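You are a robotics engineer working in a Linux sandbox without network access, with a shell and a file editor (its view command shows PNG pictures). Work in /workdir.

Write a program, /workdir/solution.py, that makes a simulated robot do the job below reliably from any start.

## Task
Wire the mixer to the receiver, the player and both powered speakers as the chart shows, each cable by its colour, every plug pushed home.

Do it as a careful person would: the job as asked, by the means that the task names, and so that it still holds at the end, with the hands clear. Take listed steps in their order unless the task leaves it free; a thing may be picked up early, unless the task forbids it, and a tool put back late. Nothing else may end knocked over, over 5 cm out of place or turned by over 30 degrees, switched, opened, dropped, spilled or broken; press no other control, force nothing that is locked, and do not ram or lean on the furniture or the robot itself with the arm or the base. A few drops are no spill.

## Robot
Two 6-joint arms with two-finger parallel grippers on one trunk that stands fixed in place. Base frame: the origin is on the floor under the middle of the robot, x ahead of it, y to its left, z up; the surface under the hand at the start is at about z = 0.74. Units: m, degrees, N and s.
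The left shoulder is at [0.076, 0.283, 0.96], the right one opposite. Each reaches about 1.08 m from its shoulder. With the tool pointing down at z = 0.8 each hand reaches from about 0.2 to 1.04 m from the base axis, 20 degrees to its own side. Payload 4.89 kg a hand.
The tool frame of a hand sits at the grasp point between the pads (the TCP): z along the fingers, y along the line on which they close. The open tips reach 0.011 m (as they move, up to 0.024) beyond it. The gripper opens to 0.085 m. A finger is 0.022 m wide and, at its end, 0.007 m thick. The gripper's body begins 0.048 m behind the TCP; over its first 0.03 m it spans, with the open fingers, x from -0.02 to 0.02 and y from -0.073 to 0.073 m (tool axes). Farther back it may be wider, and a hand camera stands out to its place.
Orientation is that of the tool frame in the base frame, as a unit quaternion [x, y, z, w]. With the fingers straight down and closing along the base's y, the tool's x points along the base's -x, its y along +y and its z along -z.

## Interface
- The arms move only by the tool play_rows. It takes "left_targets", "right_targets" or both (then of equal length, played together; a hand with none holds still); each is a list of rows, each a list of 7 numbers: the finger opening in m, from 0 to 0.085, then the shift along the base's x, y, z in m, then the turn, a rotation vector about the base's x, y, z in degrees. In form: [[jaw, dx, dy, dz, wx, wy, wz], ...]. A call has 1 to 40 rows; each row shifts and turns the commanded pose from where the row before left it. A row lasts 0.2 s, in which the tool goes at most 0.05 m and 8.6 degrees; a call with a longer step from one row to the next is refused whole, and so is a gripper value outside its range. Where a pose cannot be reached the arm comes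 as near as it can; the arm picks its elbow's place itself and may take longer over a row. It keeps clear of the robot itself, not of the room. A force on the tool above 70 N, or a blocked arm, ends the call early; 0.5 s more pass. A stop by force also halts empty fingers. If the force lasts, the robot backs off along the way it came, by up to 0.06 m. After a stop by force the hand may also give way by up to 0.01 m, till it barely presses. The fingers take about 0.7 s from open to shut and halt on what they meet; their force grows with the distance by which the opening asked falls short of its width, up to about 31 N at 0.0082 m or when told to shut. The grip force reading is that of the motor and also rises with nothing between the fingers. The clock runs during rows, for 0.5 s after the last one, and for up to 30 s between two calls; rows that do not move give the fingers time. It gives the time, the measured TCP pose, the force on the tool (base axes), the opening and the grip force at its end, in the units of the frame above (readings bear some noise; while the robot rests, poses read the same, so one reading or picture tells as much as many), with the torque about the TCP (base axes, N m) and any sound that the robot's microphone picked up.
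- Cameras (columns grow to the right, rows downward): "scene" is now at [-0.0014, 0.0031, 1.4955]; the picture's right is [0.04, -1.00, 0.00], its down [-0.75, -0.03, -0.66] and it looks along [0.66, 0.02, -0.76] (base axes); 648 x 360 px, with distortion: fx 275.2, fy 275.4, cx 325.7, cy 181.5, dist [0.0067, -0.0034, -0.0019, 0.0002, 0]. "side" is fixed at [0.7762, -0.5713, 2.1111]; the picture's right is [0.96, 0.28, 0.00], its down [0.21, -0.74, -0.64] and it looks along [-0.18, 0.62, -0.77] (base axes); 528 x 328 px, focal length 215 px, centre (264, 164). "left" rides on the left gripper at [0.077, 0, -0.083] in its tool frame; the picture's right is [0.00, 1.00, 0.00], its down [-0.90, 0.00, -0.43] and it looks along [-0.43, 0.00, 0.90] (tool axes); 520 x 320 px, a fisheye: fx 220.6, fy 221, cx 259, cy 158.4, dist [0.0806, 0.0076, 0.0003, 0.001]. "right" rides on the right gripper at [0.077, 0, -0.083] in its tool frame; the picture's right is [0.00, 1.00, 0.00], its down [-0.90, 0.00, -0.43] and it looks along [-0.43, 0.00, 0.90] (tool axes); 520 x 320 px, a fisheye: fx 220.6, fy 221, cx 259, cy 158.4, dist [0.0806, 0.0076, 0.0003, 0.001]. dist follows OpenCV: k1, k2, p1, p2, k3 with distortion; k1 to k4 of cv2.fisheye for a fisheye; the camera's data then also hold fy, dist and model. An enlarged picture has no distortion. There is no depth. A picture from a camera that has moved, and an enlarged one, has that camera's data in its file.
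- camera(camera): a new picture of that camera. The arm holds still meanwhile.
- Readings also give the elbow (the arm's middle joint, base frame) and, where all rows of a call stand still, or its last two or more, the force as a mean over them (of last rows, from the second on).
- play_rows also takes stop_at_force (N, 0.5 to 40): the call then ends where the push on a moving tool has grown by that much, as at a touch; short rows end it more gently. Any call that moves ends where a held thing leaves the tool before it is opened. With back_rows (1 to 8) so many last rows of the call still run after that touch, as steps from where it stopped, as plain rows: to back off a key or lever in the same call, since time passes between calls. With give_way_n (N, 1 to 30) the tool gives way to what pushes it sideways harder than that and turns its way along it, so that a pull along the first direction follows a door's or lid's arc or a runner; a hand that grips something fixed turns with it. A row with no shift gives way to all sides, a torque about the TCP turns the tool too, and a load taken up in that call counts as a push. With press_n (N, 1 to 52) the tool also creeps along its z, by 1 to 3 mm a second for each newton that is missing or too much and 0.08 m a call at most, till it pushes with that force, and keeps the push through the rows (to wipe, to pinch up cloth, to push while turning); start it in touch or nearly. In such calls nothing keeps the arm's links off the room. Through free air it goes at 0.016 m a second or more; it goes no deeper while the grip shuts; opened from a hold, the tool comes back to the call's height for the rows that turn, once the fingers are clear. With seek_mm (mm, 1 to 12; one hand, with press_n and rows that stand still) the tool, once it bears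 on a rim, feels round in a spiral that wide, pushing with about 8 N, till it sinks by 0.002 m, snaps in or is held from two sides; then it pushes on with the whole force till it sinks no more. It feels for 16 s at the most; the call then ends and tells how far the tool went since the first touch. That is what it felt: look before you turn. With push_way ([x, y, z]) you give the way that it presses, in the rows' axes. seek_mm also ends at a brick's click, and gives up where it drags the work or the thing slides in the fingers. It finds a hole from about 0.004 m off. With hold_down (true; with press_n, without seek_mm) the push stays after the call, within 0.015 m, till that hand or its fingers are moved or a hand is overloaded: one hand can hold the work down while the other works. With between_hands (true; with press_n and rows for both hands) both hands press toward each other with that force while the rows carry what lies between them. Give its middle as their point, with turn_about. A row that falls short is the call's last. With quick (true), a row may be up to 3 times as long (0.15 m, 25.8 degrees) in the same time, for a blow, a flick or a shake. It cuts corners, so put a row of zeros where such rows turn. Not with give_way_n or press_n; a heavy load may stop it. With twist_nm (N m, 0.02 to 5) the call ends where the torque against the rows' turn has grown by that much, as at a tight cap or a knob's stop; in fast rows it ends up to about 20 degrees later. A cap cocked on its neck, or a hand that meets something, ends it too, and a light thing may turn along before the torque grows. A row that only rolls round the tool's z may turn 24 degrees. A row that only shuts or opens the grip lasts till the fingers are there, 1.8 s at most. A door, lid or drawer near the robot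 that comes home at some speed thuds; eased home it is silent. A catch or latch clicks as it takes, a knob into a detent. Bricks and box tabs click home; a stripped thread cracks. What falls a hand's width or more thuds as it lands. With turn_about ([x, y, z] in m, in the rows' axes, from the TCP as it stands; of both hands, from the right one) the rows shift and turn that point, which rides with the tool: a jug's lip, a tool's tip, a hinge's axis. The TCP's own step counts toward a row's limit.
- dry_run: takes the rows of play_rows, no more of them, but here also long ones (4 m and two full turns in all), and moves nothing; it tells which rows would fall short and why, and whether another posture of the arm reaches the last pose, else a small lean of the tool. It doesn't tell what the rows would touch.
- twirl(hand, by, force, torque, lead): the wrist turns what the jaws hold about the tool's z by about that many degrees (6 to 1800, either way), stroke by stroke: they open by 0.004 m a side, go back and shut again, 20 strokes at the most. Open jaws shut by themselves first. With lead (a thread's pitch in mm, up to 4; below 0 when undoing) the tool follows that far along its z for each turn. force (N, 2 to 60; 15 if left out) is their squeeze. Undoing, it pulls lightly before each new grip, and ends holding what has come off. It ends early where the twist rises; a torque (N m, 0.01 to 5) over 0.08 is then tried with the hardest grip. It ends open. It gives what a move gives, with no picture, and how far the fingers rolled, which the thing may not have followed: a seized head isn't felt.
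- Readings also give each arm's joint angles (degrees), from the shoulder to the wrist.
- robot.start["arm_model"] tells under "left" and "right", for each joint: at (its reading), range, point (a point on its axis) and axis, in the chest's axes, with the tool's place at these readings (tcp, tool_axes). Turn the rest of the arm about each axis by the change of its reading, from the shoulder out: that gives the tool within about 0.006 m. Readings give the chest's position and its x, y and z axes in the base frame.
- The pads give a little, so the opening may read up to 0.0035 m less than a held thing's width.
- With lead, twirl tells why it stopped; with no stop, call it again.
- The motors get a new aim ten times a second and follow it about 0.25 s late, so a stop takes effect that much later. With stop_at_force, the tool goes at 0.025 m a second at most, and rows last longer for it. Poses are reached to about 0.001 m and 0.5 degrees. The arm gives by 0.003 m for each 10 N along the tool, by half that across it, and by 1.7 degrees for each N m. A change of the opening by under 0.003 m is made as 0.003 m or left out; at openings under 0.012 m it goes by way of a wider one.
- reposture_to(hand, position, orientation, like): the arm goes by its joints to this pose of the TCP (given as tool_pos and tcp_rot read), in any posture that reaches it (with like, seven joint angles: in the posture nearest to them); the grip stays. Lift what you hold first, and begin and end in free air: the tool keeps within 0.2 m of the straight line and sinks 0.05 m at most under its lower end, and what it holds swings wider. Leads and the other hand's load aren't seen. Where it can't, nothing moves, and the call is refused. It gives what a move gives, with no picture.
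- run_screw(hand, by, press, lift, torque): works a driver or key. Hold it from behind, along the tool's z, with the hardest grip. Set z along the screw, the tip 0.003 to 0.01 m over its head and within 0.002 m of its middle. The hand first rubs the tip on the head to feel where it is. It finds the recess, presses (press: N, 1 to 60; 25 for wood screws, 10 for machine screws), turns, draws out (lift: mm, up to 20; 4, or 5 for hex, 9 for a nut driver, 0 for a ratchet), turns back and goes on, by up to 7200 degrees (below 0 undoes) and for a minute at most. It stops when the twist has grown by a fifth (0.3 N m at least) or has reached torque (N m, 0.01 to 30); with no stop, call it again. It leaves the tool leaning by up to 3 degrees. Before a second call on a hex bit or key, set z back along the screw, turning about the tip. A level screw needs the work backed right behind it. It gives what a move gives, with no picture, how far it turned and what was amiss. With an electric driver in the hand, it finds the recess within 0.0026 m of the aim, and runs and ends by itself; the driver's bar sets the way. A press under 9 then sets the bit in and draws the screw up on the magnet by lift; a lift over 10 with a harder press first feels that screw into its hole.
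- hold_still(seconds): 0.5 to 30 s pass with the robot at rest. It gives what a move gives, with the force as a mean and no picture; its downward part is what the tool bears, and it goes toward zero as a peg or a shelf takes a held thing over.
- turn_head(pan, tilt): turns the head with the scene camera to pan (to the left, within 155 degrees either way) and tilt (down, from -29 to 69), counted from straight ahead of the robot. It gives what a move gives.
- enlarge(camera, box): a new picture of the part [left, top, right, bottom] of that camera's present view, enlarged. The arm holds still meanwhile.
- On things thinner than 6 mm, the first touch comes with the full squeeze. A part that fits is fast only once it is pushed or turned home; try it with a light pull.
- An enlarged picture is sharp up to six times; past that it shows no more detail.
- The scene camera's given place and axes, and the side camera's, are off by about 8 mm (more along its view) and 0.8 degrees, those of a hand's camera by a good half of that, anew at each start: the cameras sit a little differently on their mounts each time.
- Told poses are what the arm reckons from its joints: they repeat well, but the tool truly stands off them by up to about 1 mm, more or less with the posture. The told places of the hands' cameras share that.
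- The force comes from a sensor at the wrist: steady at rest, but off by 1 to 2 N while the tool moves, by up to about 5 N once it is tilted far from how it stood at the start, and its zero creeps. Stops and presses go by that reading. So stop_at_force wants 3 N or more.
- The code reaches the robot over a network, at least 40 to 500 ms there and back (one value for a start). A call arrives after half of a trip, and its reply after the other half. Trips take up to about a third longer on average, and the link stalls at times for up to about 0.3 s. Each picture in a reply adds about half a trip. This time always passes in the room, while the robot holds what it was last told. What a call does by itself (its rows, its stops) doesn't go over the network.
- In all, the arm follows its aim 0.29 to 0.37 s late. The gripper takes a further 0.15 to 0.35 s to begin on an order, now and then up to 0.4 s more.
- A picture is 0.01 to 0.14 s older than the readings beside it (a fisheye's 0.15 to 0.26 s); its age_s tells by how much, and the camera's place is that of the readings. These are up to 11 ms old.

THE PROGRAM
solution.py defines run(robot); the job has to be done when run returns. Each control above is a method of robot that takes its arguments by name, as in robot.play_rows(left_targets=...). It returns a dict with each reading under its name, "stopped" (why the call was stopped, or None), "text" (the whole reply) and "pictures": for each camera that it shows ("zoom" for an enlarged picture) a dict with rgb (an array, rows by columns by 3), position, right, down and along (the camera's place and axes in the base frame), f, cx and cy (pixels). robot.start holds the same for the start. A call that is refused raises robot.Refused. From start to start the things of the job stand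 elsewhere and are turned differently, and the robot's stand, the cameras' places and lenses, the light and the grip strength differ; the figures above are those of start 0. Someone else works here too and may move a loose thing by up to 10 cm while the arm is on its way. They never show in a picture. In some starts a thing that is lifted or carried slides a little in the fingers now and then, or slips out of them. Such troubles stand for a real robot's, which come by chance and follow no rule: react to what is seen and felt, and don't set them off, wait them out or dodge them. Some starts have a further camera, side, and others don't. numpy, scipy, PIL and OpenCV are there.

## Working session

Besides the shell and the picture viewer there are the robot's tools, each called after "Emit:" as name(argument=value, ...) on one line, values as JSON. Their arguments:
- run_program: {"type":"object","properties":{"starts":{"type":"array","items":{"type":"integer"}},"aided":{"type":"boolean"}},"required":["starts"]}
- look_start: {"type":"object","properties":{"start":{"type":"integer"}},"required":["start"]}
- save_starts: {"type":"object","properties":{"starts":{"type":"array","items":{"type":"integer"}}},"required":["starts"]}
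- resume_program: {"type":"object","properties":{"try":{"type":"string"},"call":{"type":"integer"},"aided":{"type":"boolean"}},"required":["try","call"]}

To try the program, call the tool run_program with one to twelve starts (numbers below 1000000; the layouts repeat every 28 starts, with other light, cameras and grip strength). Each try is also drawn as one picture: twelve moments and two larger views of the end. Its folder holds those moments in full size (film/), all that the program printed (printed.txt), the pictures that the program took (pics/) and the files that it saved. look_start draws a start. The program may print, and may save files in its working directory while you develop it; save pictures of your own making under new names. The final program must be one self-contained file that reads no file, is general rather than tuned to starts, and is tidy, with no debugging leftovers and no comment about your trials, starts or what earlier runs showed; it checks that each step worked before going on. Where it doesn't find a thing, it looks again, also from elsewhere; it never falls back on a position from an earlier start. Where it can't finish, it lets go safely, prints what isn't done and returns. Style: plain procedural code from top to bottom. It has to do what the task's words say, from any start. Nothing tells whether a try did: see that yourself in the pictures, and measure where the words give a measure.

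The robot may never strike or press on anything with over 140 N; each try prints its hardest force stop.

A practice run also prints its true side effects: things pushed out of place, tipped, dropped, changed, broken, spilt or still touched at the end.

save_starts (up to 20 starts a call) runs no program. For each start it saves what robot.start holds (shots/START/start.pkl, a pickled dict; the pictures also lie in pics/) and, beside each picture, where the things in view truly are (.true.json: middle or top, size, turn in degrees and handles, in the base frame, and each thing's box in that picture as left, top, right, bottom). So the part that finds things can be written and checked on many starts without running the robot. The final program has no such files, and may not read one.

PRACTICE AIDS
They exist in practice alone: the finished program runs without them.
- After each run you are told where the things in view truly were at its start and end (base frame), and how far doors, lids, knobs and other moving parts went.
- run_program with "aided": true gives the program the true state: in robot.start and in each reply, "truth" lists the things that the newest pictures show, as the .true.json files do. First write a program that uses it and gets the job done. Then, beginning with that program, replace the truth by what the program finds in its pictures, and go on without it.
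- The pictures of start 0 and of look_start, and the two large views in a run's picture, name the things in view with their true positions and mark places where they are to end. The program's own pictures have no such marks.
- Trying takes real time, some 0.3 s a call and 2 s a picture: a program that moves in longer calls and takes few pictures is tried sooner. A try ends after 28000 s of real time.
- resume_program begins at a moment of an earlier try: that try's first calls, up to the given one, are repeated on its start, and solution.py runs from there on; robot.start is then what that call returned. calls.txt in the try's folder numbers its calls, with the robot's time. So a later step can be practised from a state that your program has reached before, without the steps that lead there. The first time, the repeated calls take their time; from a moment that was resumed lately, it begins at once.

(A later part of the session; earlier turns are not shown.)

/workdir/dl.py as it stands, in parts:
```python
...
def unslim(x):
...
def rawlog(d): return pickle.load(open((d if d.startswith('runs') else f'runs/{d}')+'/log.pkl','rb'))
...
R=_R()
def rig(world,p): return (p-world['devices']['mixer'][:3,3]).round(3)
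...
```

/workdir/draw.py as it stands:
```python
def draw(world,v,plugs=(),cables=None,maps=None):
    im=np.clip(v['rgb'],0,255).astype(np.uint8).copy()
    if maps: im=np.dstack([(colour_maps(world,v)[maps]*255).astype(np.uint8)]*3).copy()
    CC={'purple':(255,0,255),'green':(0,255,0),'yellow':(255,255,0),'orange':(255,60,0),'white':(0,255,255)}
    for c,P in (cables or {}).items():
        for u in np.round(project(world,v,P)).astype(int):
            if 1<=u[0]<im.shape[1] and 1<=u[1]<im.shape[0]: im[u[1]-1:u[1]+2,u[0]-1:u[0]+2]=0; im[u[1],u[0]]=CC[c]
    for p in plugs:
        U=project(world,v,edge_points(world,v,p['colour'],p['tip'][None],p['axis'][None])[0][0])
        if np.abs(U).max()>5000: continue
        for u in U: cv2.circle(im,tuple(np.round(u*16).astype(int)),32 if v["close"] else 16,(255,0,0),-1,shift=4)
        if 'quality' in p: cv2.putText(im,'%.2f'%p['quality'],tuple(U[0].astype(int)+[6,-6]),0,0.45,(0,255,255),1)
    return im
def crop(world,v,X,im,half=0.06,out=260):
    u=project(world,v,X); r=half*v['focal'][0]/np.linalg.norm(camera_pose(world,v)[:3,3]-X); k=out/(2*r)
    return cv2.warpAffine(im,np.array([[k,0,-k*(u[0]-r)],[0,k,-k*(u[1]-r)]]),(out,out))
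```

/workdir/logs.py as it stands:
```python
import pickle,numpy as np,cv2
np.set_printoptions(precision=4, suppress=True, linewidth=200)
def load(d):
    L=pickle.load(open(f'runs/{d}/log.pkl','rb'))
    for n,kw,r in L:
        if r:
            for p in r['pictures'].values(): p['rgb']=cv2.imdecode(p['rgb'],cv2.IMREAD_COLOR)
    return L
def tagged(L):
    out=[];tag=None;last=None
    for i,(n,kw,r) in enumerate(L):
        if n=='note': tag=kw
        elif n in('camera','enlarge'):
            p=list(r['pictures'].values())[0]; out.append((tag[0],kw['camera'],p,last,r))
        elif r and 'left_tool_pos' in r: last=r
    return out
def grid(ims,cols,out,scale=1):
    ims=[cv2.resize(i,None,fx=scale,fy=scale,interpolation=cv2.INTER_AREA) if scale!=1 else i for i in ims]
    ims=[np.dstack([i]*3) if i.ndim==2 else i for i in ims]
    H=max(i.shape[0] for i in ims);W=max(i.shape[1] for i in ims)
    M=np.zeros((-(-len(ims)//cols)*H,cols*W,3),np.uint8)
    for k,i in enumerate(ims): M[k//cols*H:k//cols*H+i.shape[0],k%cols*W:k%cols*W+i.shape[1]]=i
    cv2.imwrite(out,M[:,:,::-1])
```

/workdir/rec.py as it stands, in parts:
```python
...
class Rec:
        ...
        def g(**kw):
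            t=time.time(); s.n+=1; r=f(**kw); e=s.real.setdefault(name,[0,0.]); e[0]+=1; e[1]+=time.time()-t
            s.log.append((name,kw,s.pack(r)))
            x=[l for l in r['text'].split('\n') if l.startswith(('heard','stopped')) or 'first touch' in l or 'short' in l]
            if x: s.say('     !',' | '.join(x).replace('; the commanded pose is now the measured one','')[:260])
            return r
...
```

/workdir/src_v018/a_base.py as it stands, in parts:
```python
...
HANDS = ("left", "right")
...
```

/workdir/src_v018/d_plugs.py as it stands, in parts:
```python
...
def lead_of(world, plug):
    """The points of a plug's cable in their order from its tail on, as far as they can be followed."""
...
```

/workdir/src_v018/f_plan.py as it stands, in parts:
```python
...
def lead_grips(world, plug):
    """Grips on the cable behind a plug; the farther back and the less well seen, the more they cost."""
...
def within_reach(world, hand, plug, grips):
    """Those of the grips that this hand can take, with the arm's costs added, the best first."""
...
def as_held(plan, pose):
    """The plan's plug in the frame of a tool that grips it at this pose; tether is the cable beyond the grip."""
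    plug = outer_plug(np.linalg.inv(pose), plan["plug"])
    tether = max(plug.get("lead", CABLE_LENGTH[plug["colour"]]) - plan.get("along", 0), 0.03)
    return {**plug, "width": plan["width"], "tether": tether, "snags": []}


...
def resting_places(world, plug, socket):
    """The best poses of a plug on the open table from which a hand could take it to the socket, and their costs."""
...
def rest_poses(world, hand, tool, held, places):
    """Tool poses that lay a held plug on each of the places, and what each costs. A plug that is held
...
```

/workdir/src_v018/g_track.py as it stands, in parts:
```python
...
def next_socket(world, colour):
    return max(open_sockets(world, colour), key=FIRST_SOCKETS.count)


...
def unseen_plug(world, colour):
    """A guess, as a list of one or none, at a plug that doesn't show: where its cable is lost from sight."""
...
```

View /workdir/v/a.png

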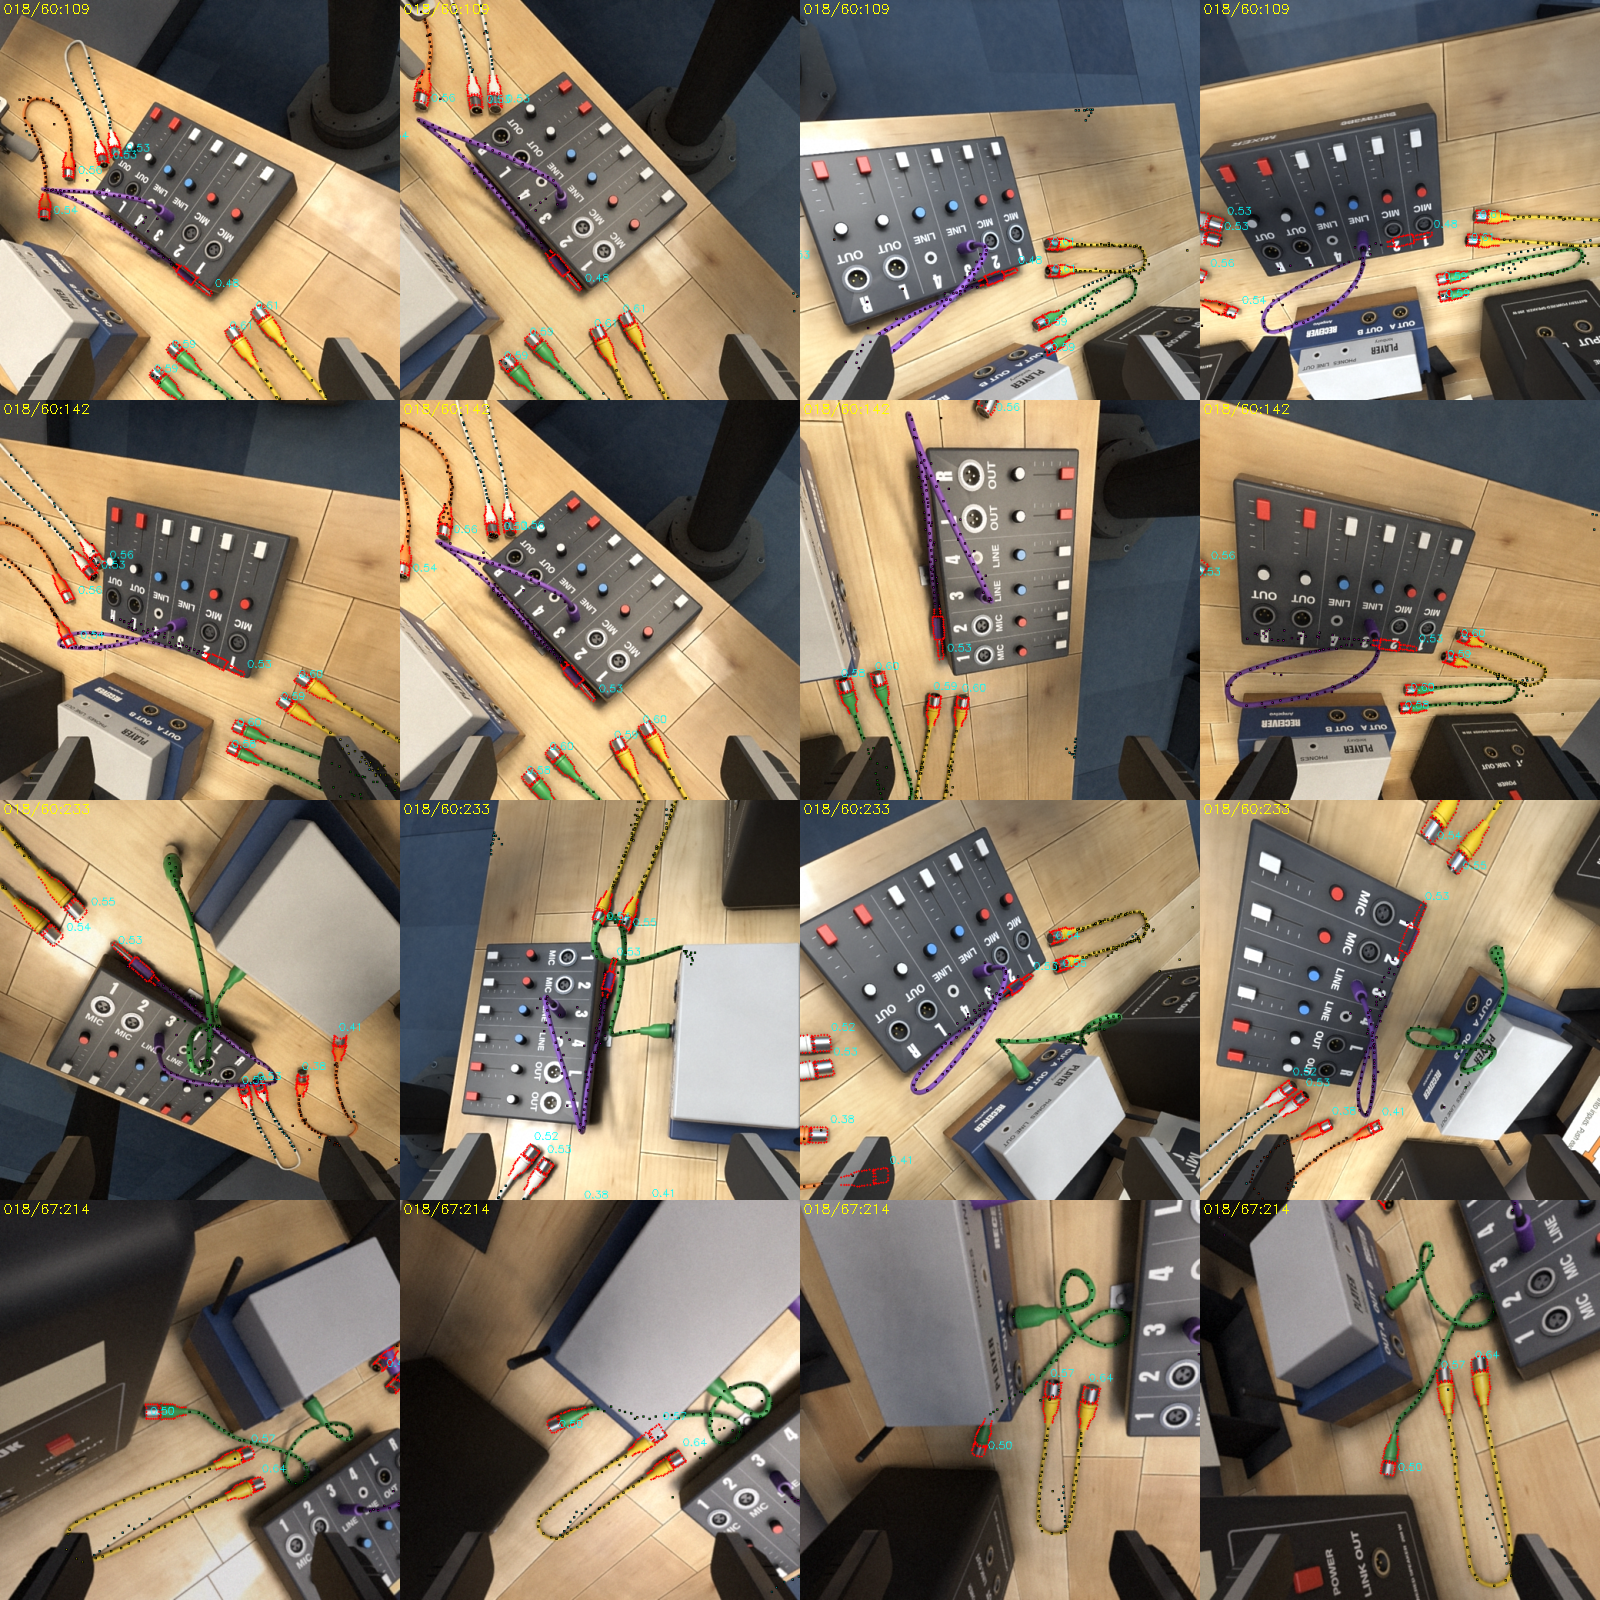

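```bash
cd /workdir && cat src/d_plugs.py; cat dl.py
```

```text
# ---------------------------------------------------------------- seeing cables and plugs

PLAIN, COLOURED, BLACK = range(3)


def outline(sides, arcs):
    """Edge points of a plug: distance from the tip, radius, angle round the axis from the
    viewer's side, the outward normal along the axis and across it, and what lies inside the edge."""
    rows = []
    for front, back, front_radius, back_radius, sort in sides:
        normal = unit([back_radius - front_radius, back - front])
        count = round((back - front) / 3)
        for share in (np.arange(count) + 0.5) / count:
            rows += [(front + share * (back - front), front_radius + share * (back_radius - front_radius),
                      angle, *normal, sort) for angle in (-90, 90)]
    for place, radius, forward, sort, count in arcs:
        rows += [(place, radius, angle, forward, 0, sort) for angle in np.linspace(-55, 55, count)]
    return np.array(rows) * [0.001, 0.001, np.pi / 180, 1, 1, 1]


# Distances run from the tip: to the middle of the coloured body, and as far as the socket takes it.
# The push cocks a short plug in its socket by some degrees, so it starts out leaning the other way.
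XLR = {"length": 0.052, "middle": 0.028, "depth": 0.015, "radius": 0.0095, "cocking": 4,
       "spine": np.arange(23, 66, 3) / 1000,
       "shape": np.array([(4, 8.5), (9, 8.5), (14, 9), (19, 9.5), (24, 9.5), (29, 9.5), (34, 9.5), (39, 8),
                          (44, 6), (49, 5.5)]) / 1000,
       "outline": outline([(0, 17, 8.5, 8.5, PLAIN), (18.5, 21.3, 9.5, 9.5, COLOURED), (22.3, 36, 8.9, 8.5, COLOURED),
                           (36, 42, 8.5, 5.3, COLOURED), (42, 52.5, 5.3, 4.6, COLOURED)],
                          [(0, 8.5, 1, PLAIN, 5), (14.9, 8.4, 1, BLACK, 5), (16.9, 8.4, -1, BLACK, 5),
                           (17, 8.5, 1, COLOURED, 5)])}
JACK = {"length": 0.07, "middle": 0.045, "depth": 0.03, "radius": 0.007, "cocking": 0,
        "spine": np.array([36, 39, 42, 45, 48, 51, 54, 76, 79]) / 1000,
        "shape": np.array([(3, 3.2), (9, 3.2), (15, 3.2), (21, 3.2), (27, 3.2), (34, 7), (39, 7), (45, 7), (51, 7),
                           (56, 7), (65, 4.5)]) / 1000,
        "outline": outline([(3, 27, 3.2, 3.2, PLAIN), (30, 59, 6.9, 6.8, COLOURED), (62, 70, 4.1, 3.3, BLACK)],
                           [(1, 2, 1, PLAIN, 2), (30, 6.9, 1, COLOURED, 6), (60, 6.3, -1, COLOURED, 6)])}
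KIND = {colour: JACK if colour == "purple" else XLR for colour in WIRING}
CABLE_RADIUS = 0.0025

# A match of a plug to pictures may be believed from SURE on; below FAINT it tells nothing.
SURE = 0.36
FAINT = 0.22


def plug_middle(plug):
    return plug["tip"] - KIND[plug["colour"]]["middle"] * plug["axis"]


def plug_tail(plug):
    return plug["tip"] - KIND[plug["colour"]]["length"] * plug["axis"]


def plug_balls(plugs):
    balls = [np.zeros((0, 4))]
    for plug in plugs:
        back, radius = KIND[plug["colour"]]["shape"].T
        balls.append(as_balls(plug["tip"] - back[:, None] * plug["axis"], radius))
    return np.concatenate(balls)


def ramp(value, low, high):
    return np.clip((value - low) / (high - low), 0, 1)


def colour_maps(world, view):
    """For each cable colour, and for grey, how well each pixel fits it, from 0 to 1."""
    if "maps" not in view:
        rgb = cv2.GaussianBlur(view["rgb"], (0, 0), 0.7) * world["gains"][view["hand"]]
        most, least = rgb.max(-1), rgb.min(-1)
        red, green, blue = np.moveaxis(rgb, -1, 0) / (most + 10)
        tint = (most - least) / (most + 10)
        width = int(0.03 * view["scale"]) | 1
        ground = cv2.morphologyEx(least, cv2.MORPH_OPEN, np.ones((width, width), np.uint8))
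        view["shade"] = np.log(rgb[..., ::2] + 20)
        view["maps"] = {
            "purple": ramp(np.minimum(red, blue) - green, 0.04, 0.16),
            "green": ramp(green - np.maximum(red, blue), 0.05, 0.25),
            "yellow": ramp(green - blue, 0.3, 0.44) * ramp(np.abs(red - green - 0.12), 0.22, 0.14),
            "orange": ramp(red - green, 0.28, 0.39) * ramp(green - blue, 0.1, 0.18),
            "white": (ramp(tint, 0.31, 0.2) * ramp(red - blue, -0.06, -0.01)
                      * ramp(least / np.percentile(most, 97), 0.27, 0.46) * ramp(ground / (least + 1), 0.95, 0.78)),
            "grey": np.maximum(ramp(tint, 0.29, 0.15), ramp(blue - red, 0, 0.05) * ramp(blue - red, 0.45, 0.35))}
    return view["maps"]


def long_pieces(points, pitch):
    """Those of the points that hang together over more than a plug's length."""
    if not len(points):
        return points
    cells = np.round((points - points.min(0)) / pitch).astype(int)
    filled = np.zeros(cells.max(0) + 1, bool)
    filled[tuple(cells.T)] = True
    pieces = ndimage.label(filled, np.ones((3, 3, 3)))[0]
    spans = np.array([[part.stop - part.start for part in box] for box in ndimage.find_objects(pieces)])
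    return points[(np.linalg.norm(spans, axis=1) * pitch > 0.06)[pieces[tuple(cells.T)] - 1]]


def trace_cables(world, views, middle, reach, pitch=0.0035):
    """For each colour the points about middle that have it in all pictures that show them."""
    table = table_height(world)
    steps = np.arange(-reach, reach, pitch)
    heights = np.arange(table + CABLE_RADIUS, min(table + 0.3, middle[2] + reach), pitch)
    points = np.stack(np.meshgrid(middle[0] + steps, heights, middle[1] + steps, indexing="ij"), -1)
    points = points[..., [0, 2, 1]].reshape(-1, len(steps), 3)
    labels = []
    for view in views:
        maps = np.array([colour_maps(world, view)[colour] for colour in WIRING])
        label = np.where(maps.max(0) > 0.5, maps.argmax(0) + 1, 0).astype(np.uint8)
        label = np.where(label, label, cv2.dilate(label, np.ones((int(0.003 * view["scale"]) | 1,) * 2)))
        pixels = np.clip(project(world, view, points), -9, 9999).astype(np.float32)
        labels.append(cv2.remap(label, pixels, None, cv2.INTER_NEAREST))
    likely = np.count_nonzero(labels, axis=0) >= 2
    points, labels = points[likely], np.array(labels)[:, likely]
    seen = np.array([in_sight(world, view, points) for view in views])
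    possible = ~np.any(seen & (labels == 0), 0) & (gap_to_solids(world, as_balls(points, 0.001)) > 0)
    cables = {colour: points[possible & (np.sum(seen & (labels == k + 1), 0) >= 2)] for k, colour in enumerate(WIRING)}
    white = as_balls(cables["white"], 0.006)
    on_print = (gap_to_solids(world, white) < 0) & (white[:, 2] > table + 0.02)
    on_control = gap_to_balls(white, fixed_balls(world)) < 0
    cables["white"] = long_pieces(cables["white"][~on_print & ~on_control], pitch)
    return cables


def centre_line(world, views, colour, cable, plugs):
    """As few of a traced cable's points as account for what the pictures show of it beside its plugs."""
    if not len(cable):
        return cable
    merit = 0.4 * (cable[:, 2] < table_height(world) + 0.004)
    pixels, fresh, needed, kept = [], [], -1, []
    for view in views:
        eye, seen = camera_pose(world, view)[:3, 3], in_sight(world, view, cable)
        pixels.append(project(world, view, cable) / view["scale"])
        blurred = cv2.GaussianBlur(colour_maps(world, view)[colour], (0, 0), 0.002 * view["scale"])
        merit = merit + seen * ndimage.map_coordinates(blurred, view["scale"] * pixels[-1].T[::-1], order=1)
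        needed = needed + seen
        for ball in plug_balls(plugs):
            seen = seen & (np.linalg.norm(np.cross(ball[:3] - eye, unit(cable - eye)), axis=1) > ball[3] + 0.003)
        fresh.append(seen)
    pixels, fresh = np.array(pixels), np.array(fresh)
    while np.any(fresh.sum(0) >= needed):
        kept.append(np.argmax(np.where(fresh.sum(0) >= needed, merit, -1)))
        fresh &= np.linalg.norm(pixels - pixels[:, kept[-1], None], axis=-1) > 0.006
    return cable[kept]


def lead_of(world, plug):
    """The points of a plug's cable in their order from its tail on, as far as they can be followed."""
    points, path, way = world["cables"].get(plug["colour"], NOTHING), [plug_tail(plug)], -plug["axis"]
    while len(points):
        distance, bend = np.linalg.norm(points - path[-1], axis=1), angle_between(points - path[-1], way)
        cost = np.where((distance > 0.005) & (bend < 85), (distance + 0.005) * (1 + (bend / 45) ** 2), 1)
        if cost.min() > 0.09:
            break
        path.append(points[np.argmin(cost)])
        way = unit(0.012 * way + path[-1] - path[-2])
        points = points[distance > 0.005]


def edge_points(world, view, colour, tips, axes):
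    """The outlines of plugs as this camera sees them: points and their outward directions."""
    back, radius, angle, forward, outward, _ = KIND[colour]["outline"].T[:, :, None]
    sight = unit(camera_pose(world, view)[:3, 3] - tips + KIND[colour]["middle"] * axes)
    near = across(sight, axes)
    slant = np.maximum(np.sum(near * sight, 1), 0.4)[:, None, None]
    radial = np.cos(angle) * near[:, None] + np.sin(angle) * np.cross(axes, near)[:, None]
    return (tips[:, None] - back * axes[:, None] + radius * radial, forward * axes[:, None] / slant + outward * radial)


def edge_fit(world, view, colour, tips, axes, gap):
    """How well each outline point of each plug lies on an edge of the right sort, within gap."""
    maps, sort = colour_maps(world, view), KIND[colour]["outline"][:, 5]
    if view.get("layers for") != colour:
        view["layers for"], view["layers"] = colour, np.dstack([maps[colour], maps["grey"], view["shade"]])
    points, normals = edge_points(world, view, colour, tips, axes)
    gap = max(gap, 1.2 / view["scale"])
    inner, outer = (sample(view["layers"], project(world, view, points + by * normals))
                    for by in (-np.where(sort == BLACK, min(gap, 0.001), gap)[:, None], gap))
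    change = outer[..., 2:] - inner[..., 2:]
    size = np.abs(change).sum(-1)
    contrast = size / (size + 0.4)
    plain = contrast * (0.4 + 0.6 * inner[..., 1]) - (colour != "white") * inner[..., 0]
    coloured = inner[..., 0] * (0.7 + 0.4 * contrast) - 0.6 * outer[..., 0]
    if view["close"]:
        coloured = plain if colour == "white" else (coloured + contrast) / 2
    return np.choose(sort.astype(int), [plain, coloured, change.sum(-1) / (size + 0.4)])


def outline_shown(world, view, plug):
    return in_sight(world, view, edge_points(world, view, plug["colour"], plug["tip"][None], plug["axis"][None])[0][0])


def likeness(world, views, plug):
    """How well the pictures show this plug: its outline, and its colour all along its body and lead."""
    colour, kind = plug["colour"], KIND[plug["colour"]]
    spine = plug["tip"] - kind["spine"][:, None] * plug["axis"]
    score, count, filled = 0, 8, [[1.0]]
    for view in views:
        slant = np.linalg.norm(np.cross(unit(camera_pose(world, view)[:3, 3] - plug["tip"]), plug["axis"]))
        weight, gap = outline_shown(world, view, plug) * ramp(slant, 0.2, 0.7), 0.0005 if view["close"] else 0.0014
        score += edge_fit(world, view, colour, plug["tip"][None], plug["axis"][None], gap)[0] @ weight
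        count += weight.sum()
        if not view["close"]:
            fill = sample(colour_maps(world, view)[colour], project(world, view, spine[None]))[0]
            filled.append(fill[in_sight(world, view, spine)])
    return score / count * np.concatenate(filled).mean()


def fit_plug(world, views, plug, shift, tilt, cost=None):
    """The plug near the given one (within about shift in m and tilt in degrees) that fits the pictures best."""
    colour, middle, axis = plug["colour"], plug_middle(plug), plug["axis"]
    reach, chance = KIND[colour]["middle"], np.random.default_rng(0)
    weights = [outline_shown(world, view, plug) for view in views]
    spread = np.diag([shift] * 3 + [np.radians(tilt)] * 3) ** 2
    for gap in np.geomspace(min(shift, 0.003), 0.0003, 12):
        trials = np.r_[middle, axis] + chance.normal(size=(240, 6)) @ np.linalg.cholesky(spread + 1e-12 * np.eye(6)).T
        trials[:, 3:] = unit(trials[:, 3:])
        tips = trials[:, :3] + reach * trials[:, 3:]
        score = sum(edge_fit(world, view, colour, tips, trials[:, 3:], gap) @ weight
                    for view, weight in zip(views, weights))
        if cost:
            score = score - cost(tips, trials[:, 3:])
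        best = trials[np.argsort(score)[-24:]]
        spread = 0.25 * spread + 0.75 * np.cov(best.T)
        middle, axis = best[:, :3].mean(0), unit(best[:, 3:].mean(0))
    plug = {**plug, "tip": middle + reach * axis, "axis": axis}
    return {**plug, "quality": likeness(world, views, plug)}


def match_plug(world, view, plug, normal, shift, tilt):
    """Slides and turns a plug in the plane with this normal until it fits one close picture best."""
    colour, pivot = plug["colour"], KIND[plug["colour"]]["depth"] + 0.005
    along, chance = across(plug["axis"], normal), np.random.default_rng(0)
    weight, span = outline_shown(world, view, plug), np.array([shift, shift, np.radians(tilt)])

    def place(moves):
        axes = Rotation.from_rotvec(moves[:, 2:] * normal).apply(plug["axis"])
        return plug["tip"] + pivot * (axes - plug["axis"]) + moves[:, :2] @ [along, np.cross(normal, along)], axes

    moves = chance.normal(size=(4000, 3)) * span
    for gap in (0.0011, 0.0007, 0.0005, 0.0004, 0.0003, 0.0002):
        score = edge_fit(world, view, colour, *place(moves), gap) @ weight - 0.4 * np.linalg.norm(moves / span, axis=1)
        best = moves[np.argsort(score)[-50:]]
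        moves = np.repeat(best, 16, 0) + chance.normal(size=(800, 3)) * gap * [0.6, 0.6, 30]
    tips, axes = place(np.median(best, 0)[None])
    plug = {**plug, "tip": tips[0], "axis": axes[0]}
    return {**plug, "quality": likeness(world, [view], plug)}


def find_plugs(world, views, colour, cable):
    """The plugs of one colour along a traced cable, the surest first."""
    if not len(cable):
        return []
    kind, thickness = KIND[colour], []
    for view in views:
        mask = (cv2.GaussianBlur(colour_maps(world, view)[colour], (0, 0), 0.001 * view["scale"]) > 0.4)
        depth = cv2.distanceTransform(mask.astype(np.uint8), cv2.DIST_L2, 5)
        pixels = ndimage.map_coordinates(depth, project(world, view, cable).T[::-1], order=1)
        thickness.append(pixels * carry(np.linalg.inv(camera_pose(world, view)), cable)[:, 2] / view["focal"][0])
    bulk = np.minimum(thickness, 0.01).sum(0) * (np.sort(thickness, 0)[-2] > 0.0042)
    bulk *= gap_to_solids(world, as_balls(cable, 0.004)) > 0
    axes, found = unit(np.random.default_rng(0).normal(size=(1200, 3))), []
    while bulk.max() > 0 and len(found) < 10:
        middle = cable[np.argmax(bulk)]
        bulk[np.linalg.norm(cable - middle, axis=1) < 0.014] = 0
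        tips = middle + (kind["middle"] + np.resize([-0.005, 0, 0.005], len(axes)))[:, None] * axes
        best = np.argmax(sum(edge_fit(world, view, colour, tips, axes, 0.0035).sum(1) for view in views))
        guesses = [{"colour": colour, "tip": tips[best], "axis": axes[best]},
                   {"colour": colour, "tip": tips[best] - 2 * kind["middle"] * axes[best], "axis": -axes[best]}]
        plug = max((fit_plug(world, views, guess, 0.003, 9) for guess in guesses), key=lambda plug: plug["quality"])
        if plug["quality"] > 0.5:
            bulk[gap_to_balls(as_balls(cable, 0.003), plug_balls([plug])) < 0] = 0
        found.append(plug)
    plugs = []
    for plug in sorted(found, key=lambda plug: -plug["quality"]):
        balls = plug_balls([plug])
        if (plug["quality"] > SURE and gap_to_solids(world, balls).min() > -0.005
                and gap_to_balls(balls, np.concatenate([plug_balls(plugs), fixed_balls(world)])).min() > -0.007):
            plugs.append(plug)
    return plugs


def read_gender(world, view, plug):
    """Tells an XLR plug's gender from its face: black inside for male, grey for female; else None."""
    known, sight = plug["tip"], camera_pose(world, view)[:3, 3] - plug["tip"]
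    plug = fit_plug(world, [view], plug, 0.001, 1.5, lambda tips, axes: ((tips - known) @ unit(sight) / 0.0005) ** 2)
    near = across(sight, plug["axis"])
    face = plane_grid(plug["tip"], near, np.cross(near, plug["axis"]), 0.009, 0.0005)
    radius = np.linalg.norm(face - plug["tip"], axis=-1)
    if (plug["quality"] < 0.25 or angle_between(sight, plug["axis"]) > 64
            or not in_sight(world, view, face[radius < 0.008]).all()):
        return None
    shade = sample(view["rgb"], project(world, view, face)).mean(-1)
    inside = (radius < 0.005) & ((face - plug["tip"]) @ near > -0.001)
    share = np.percentile(shade[inside], 40) / np.percentile(shade[(radius > 0.0065) & (radius < 0.009)], 75)
    R.say('gender share', round(share, 3))  # dev
    return "male" if share < 0.13 else "female" if 0.2 < share < 0.75 else None
import glob,pickle,sys,time
exec(compile(''.join(open(f).read() for f in sorted(glob.glob('src/*.py'))),'solution.py','exec'))
exec(open('draw.py').read())
from logs import grid
def unslim(x):
    if isinstance(x,dict) and 'seated' in x: x={'denied':[],'views':[],'tried':[],'shifts':[],'pushed':{},'stuck':{},'crept':[],'pressed':[],'slipped':False,**x}
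    if isinstance(x,dict) and 'fore' in x and x['range'].shape==(6,2): return {**x,'range':np.clip(x['range'].T,*SOUND_ANGLES)}
    if isinstance(x,dict):
        if 'rgb' in x:
            return {'close':x.get('scale',0)>2700,**x,'rgb':cv2.imdecode(x['rgb'],cv2.IMREAD_COLOR).astype(np.float32)}
        return {k:unslim(v) for k,v in x.items()}
    if isinstance(x,(list,tuple)): return type(x)(unslim(v) for v in x)
    return x
def rawlog(d): return pickle.load(open((d if d.startswith('runs') else f'runs/{d}')+'/log.pkl','rb'))
def dumps(d,tag=None,call=None):
    for n,kw,r in rawlog(d):
        if n=='dump' and tag in(None,kw['tag']) and call in (None,kw['call']): yield unslim(kw)
class _R:
    quiet=False
    def say(s,*a):
        s.last=a
        if not s.quiet: print(*a)
    def dump(s,*a,**k): pass
    def plan(s,world,p):
        if not np.isfinite(p['cost']): return print('NO PLAN')
        q=p['plug']; print('GO' if p['seat'] else 'ASIDE' if p['width']>0.006 else 'DRAG',q['colour'],'+'.join(p.get('sockets',[])).replace(' ',''),p['hand'][0].upper(),round(p['cost'],1),int(p['lean']),rig(world,q['tip']),q['axis'].round(1),p['pose'][:3,2].round(2),round(p['jaw'],3))
R=_R()
def rig(world,p): return (p-world['devices']['mixer'][:3,3]).round(3)
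def world9(s):
    D=list(dumps(f'009_start{s}','survey')); w=D[-1]['world']; w['plugs']={}; w['cables']={}
    for d in D:
        C=trace_cables(w,d['views'],d['mid'],0.24)
        for c in C:
            F=[{**settled(w,p),'views':d['views']} for p in find_plugs(w,d['views'],c,C[c])]
            w['cables'][c]=np.concatenate([w['cables'].get(c,C[c][:0]),centre_line(w,d['views'],c,C[c],F)])
            w['plugs'][c]=w['plugs'].get(c,[])+F
    return w,D
```

```bash
cd /workdir && awk -F'[][ ]' '$2>=100 && $2<=165' runs/018_start60/trace.txt | cut -c1-170
```

```text
[109 363s] survey [-0.019  0.071  0.014] 4 {'purple': [0.48], 'green': [0.59, 0.59], 'yellow': [0.61, 0.61], 'white': [0.53, 0.53], 'orange': [0.56, 0.54]}
[109 363s] direct inf
[109 363s] DRAG purple LINEOUT L 27.3 60 [ 0.071 -0.179 -0.016] [ 0.1 -0.6 -0.8] [ 0.85 -0.05 -0.53] 0.024
[113 411s] reached [ 0.275 -0.214 -0.498] [-0.3, -2.0, -1.8]
[114 413s] shut 0.0 19.3 [0.0, -1.6, -1.5]
[114 413s] pick: not held 0.0
[126 442s] survey [-0.023  0.057  0.014] 4 {'purple': [0.57], 'green': [0.61, 0.6], 'yellow': [0.62, 0.62], 'white': [0.56, 0.53], 'orange': [0.56, 0.54]}
[126 442s] direct inf
[126 442s] NO PLAN
[134 478s] survey [-0.016  0.053  0.016] 4 {'purple': [0.53], 'green': [0.61, 0.6], 'yellow': [0.62, 0.62], 'white': [0.56, 0.53], 'orange': [0.56, 0.54]}
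[134 478s] direct inf
[134 478s] NO PLAN
[142 519s] survey [-0.017  0.053  0.016] 4 {'purple': [0.53], 'green': [0.6, 0.58], 'yellow': [0.6, 0.59], 'white': [0.56, 0.53], 'orange': [0.56, 0.54]}
[142 519s] direct inf
[142 519s] DRAG purple LINEOUT L 15.0 60 [ 0.048  0.106 -0.036] [ 0.   1.  -0.1] [ 0.12  0.03 -0.99] 0.024
[145 559s] reached [ 0.416 -0.087  0.223] [0.0, -1.0, -0.7]
[146 561s] shut 0.0 18.5 [0.1, -0.4, -0.6]
[146 561s] pick: not held 0.0
[158 590s] survey [-0.017  0.053  0.015] 4 {'purple': [0.49], 'green': [0.62, 0.62], 'yellow': [0.63, 0.62], 'white': [0.53, 0.44], 'orange': [0.56, 0.54]}
[158 590s] direct inf
[158 590s] NO PLAN
```

```bash
cd /workdir && cat > t50.py <<'E'
# breakdown of shift plans on a stored survey
exec(open('dl.py').read()); R.quiet=True; np.set_printoptions(precision=3,suppress=True,linewidth=220)
def load(a):
    r,call=a.split(':')[:2]; run_='%s_start%s'%tuple(r.split('/'))
    d=unslim([kw for n,kw,_ in rawlog(run_) if n=='dump' and kw['tag']=='survey' and kw['call']<=int(call)][-1]); d['world']['views']=d['views']; return d
if __name__=='__main__':
  for a in sys.argv[1:]:
    d=load(a); w=d['world']; c=a.split(':')[2]; print('==',a)
    for p in w['plugs'][c]+unseen_plug(w,c):
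        path=lead_of(w,p); print(' plug',rig(w,p['tip']),round(p.get('quality',0),2),'lead',len(path),np.linalg.norm(np.diff(path,axis=0),axis=1).sum().round(3))
        if a.endswith(':p'): print('   ',' '.join('%d,%d,%d'%tuple(rig(w,q)*1000) for q in path))
        G=lead_grips(w,p); places=resting_places(w,p,next_socket(w,c))
        al=sorted({round(g['along'],3) for g in G})
        for h in HANDS:
            P=within_reach(w,h,p,G); o=[]
            for x in al:
                Q=[q for q in P if round(q['along'],3)==x]
                if Q: o.append('%d:%.0f+%.0f'%(x*1000,Q[0]['cost'],rest_poses(w,h,Q[0]['pose'],as_held(Q[0],Q[0]['pose']),places)[1].min()))
            print('  ',h,len(G),len(P),' '.join(o),'place',places[1].min().round(1))
E
python3 t50.py 018/60:109:purple 018/60:126:purple:p 018/60:142:purple:p 018/67:162:green:p 018/67:214:green 018/60:233:green; python3 - <<'E'
import pickle
L=pickle.load(open('/workdir/runs/018_start60/log.pkl','rb'))
print([t for t in L[0][2]['truth'] if 'purple cable' in str(t)][:1])
E
```

```text
== 018/60:109:purple
 plug [ 0.051  0.116 -0.048] 0.48 lead 8 0.156
   left 20 0  place 4.6
   right 20 0  place 4.6
 plug [ 0.071 -0.179 -0.016] 0 lead 21 0.231
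   left 1299 363 14:7+21 30:5+23 46:6+23 62:6+23 78:7+22 94:7+22 110:8+22 126:9+18 142:9+22 158:10+22 174:10+22 190:11+27 206:16+26 222:15+34 place 15.6
   right 1299 331 14:6+29 30:5+27 46:5+30 62:6+33 78:7+37 94:7+31 110:8+35 126:9+35 142:10+22 158:10+38 174:11+34 190:11+37 206:33+47 place 15.6
== 018/60:126:purple:p
 plug [ 0.056  0.11  -0.037] 0.57 lead 14 0.172
    50,41,-38 49,27,-47 49,20,-47 49,13,-47 49,6,-47 49,-1,-47 49,-8,-47 49,-15,-47 49,-22,-47 49,-43,-47 49,-57,-47 45,-67,-47 49,-95,-33 42,-123,-40
   left 0 0  place 4.8
   right 0 0  place 4.8
 plug [ 0.049  0.104 -0.047] 0 lead 14 0.163
    49,34,-47 49,27,-47 49,20,-47 49,13,-47 49,6,-47 49,-1,-47 49,-8,-47 49,-15,-47 49,-22,-47 49,-43,-47 49,-57,-47 45,-67,-47 49,-95,-33 42,-123,-40
   left 0 0  place 4.3
   right 0 0  place 4.3
== 018/60:142:purple:p
 plug [ 0.054  0.111 -0.035] 0.53 lead 13 0.161
    51,41,-40 51,30,-47 51,23,-47 51,16,-47 51,9,-47 51,2,-47 51,-5,-47 44,-16,-43 44,-33,-47 44,-54,-47 44,-79,-47 44,-96,-47 51,-114,-47
   left 0 0  place 4.6
   right 0 0  place 4.6
 plug [ 0.048  0.106 -0.036] 0 lead 40 0.407
    48,37,-29 48,23,-29 48,9,-26 48,2,-26 51,-5,-26 51,-12,-19 51,-23,-19 51,-30,-15 51,-40,-12 51,-47,-8 51,-58,-1 51,-65,2 51,-72,6 51,-79,9 51,-86,13 51,-96,20 55,-100,23 55,-107,23 55,-114,27 58,-124,30 58,-128,37 62,-135,48 62,-128,65 62,-114,79 55,-96,90 48,-72,86 44,-65,86 41,-54,86 37,-47,90 34,-40,90 34,-33,90 30,-30,86 27,-23,86 23,-16,86 20,-9,83 16,-2,79 16,5,72 9,12,69 6,16,62 6,19,51
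   left 849 164 94:13+4 110:9+4 126:12+4 142:10+5 158:10+5 174:11+4 190:13+5 206:12+5 222:13+5 238:13+5 place 4.4
   right 849 159 94:14+8 110:10+5 126:12+7 142:10+5 158:10+5 174:11+6 190:13+5 206:12+5 222:12+5 238:13+5 place 4.4
== 018/67:162:green:p
 plug [ 0.228  0.165 -0.038] 0.52 lead 38 0.392
    206,118,-43 200,103,-47 193,100,-47 186,96,-47 176,93,-47 169,89,-47 162,89,-47 155,82,-47 148,79,-47 137,72,-47 130,65,-47 123,58,-47 116,51,-47 106,40,-47 95,33,-47 88,30,-47 81,26,-47 71,23,-47 64,23,-47 57,23,-47 50,30,-47 46,37,-47 50,51,-47 57,54,-47 64,54,-47 71,51,-47 78,47,-47 85,37,-47 92,26,-40 95,19,-40 95,12,-36 102,-5,-33 102,-16,-29 102,-23,-26 95,-33,-19 88,-33,-1 81,-26,9 81,-12,13
   left 28 0  place 4.8
   right 28 0  place 4.8
 plug [ 0.093  0.035 -0.083] 0 lead 7 0.093
    99,-2,-47 102,-16,-29 102,-23,-26 95,-33,-19 88,-33,-1 81,-26,9 81,-12,13
   left 361 4 78:7+49 place 32.0
   right 361 4 78:7+49 place 32.0
== 018/67:214:green
 plug [ 0.229  0.166 -0.036] 0.5 lead 47 0.499
   left 50 1 174:31+26 place 5.3
   right 50 0  place 5.3
== 018/60:233:green
 plug [ 0.068 -0.039  0.164] 0 lead 7 0.073
   left 416 116 14:4+18 30:5+20 46:5+20 62:6+29 place 13.2
   right 416 44 14:4+28 30:5+25 46:6+32 62:7+37 place 13.2
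[{'name': 'purple cable', 'centre': [0.545, 0.475, 0.743], 'corners': [[0.487, 0.544, 0.743], [0.579, 0.375, 0.747], [0.615, 0.397, 0.747], [0.512, 0.558, 0.743]], 'top_z': 0.747}]
```

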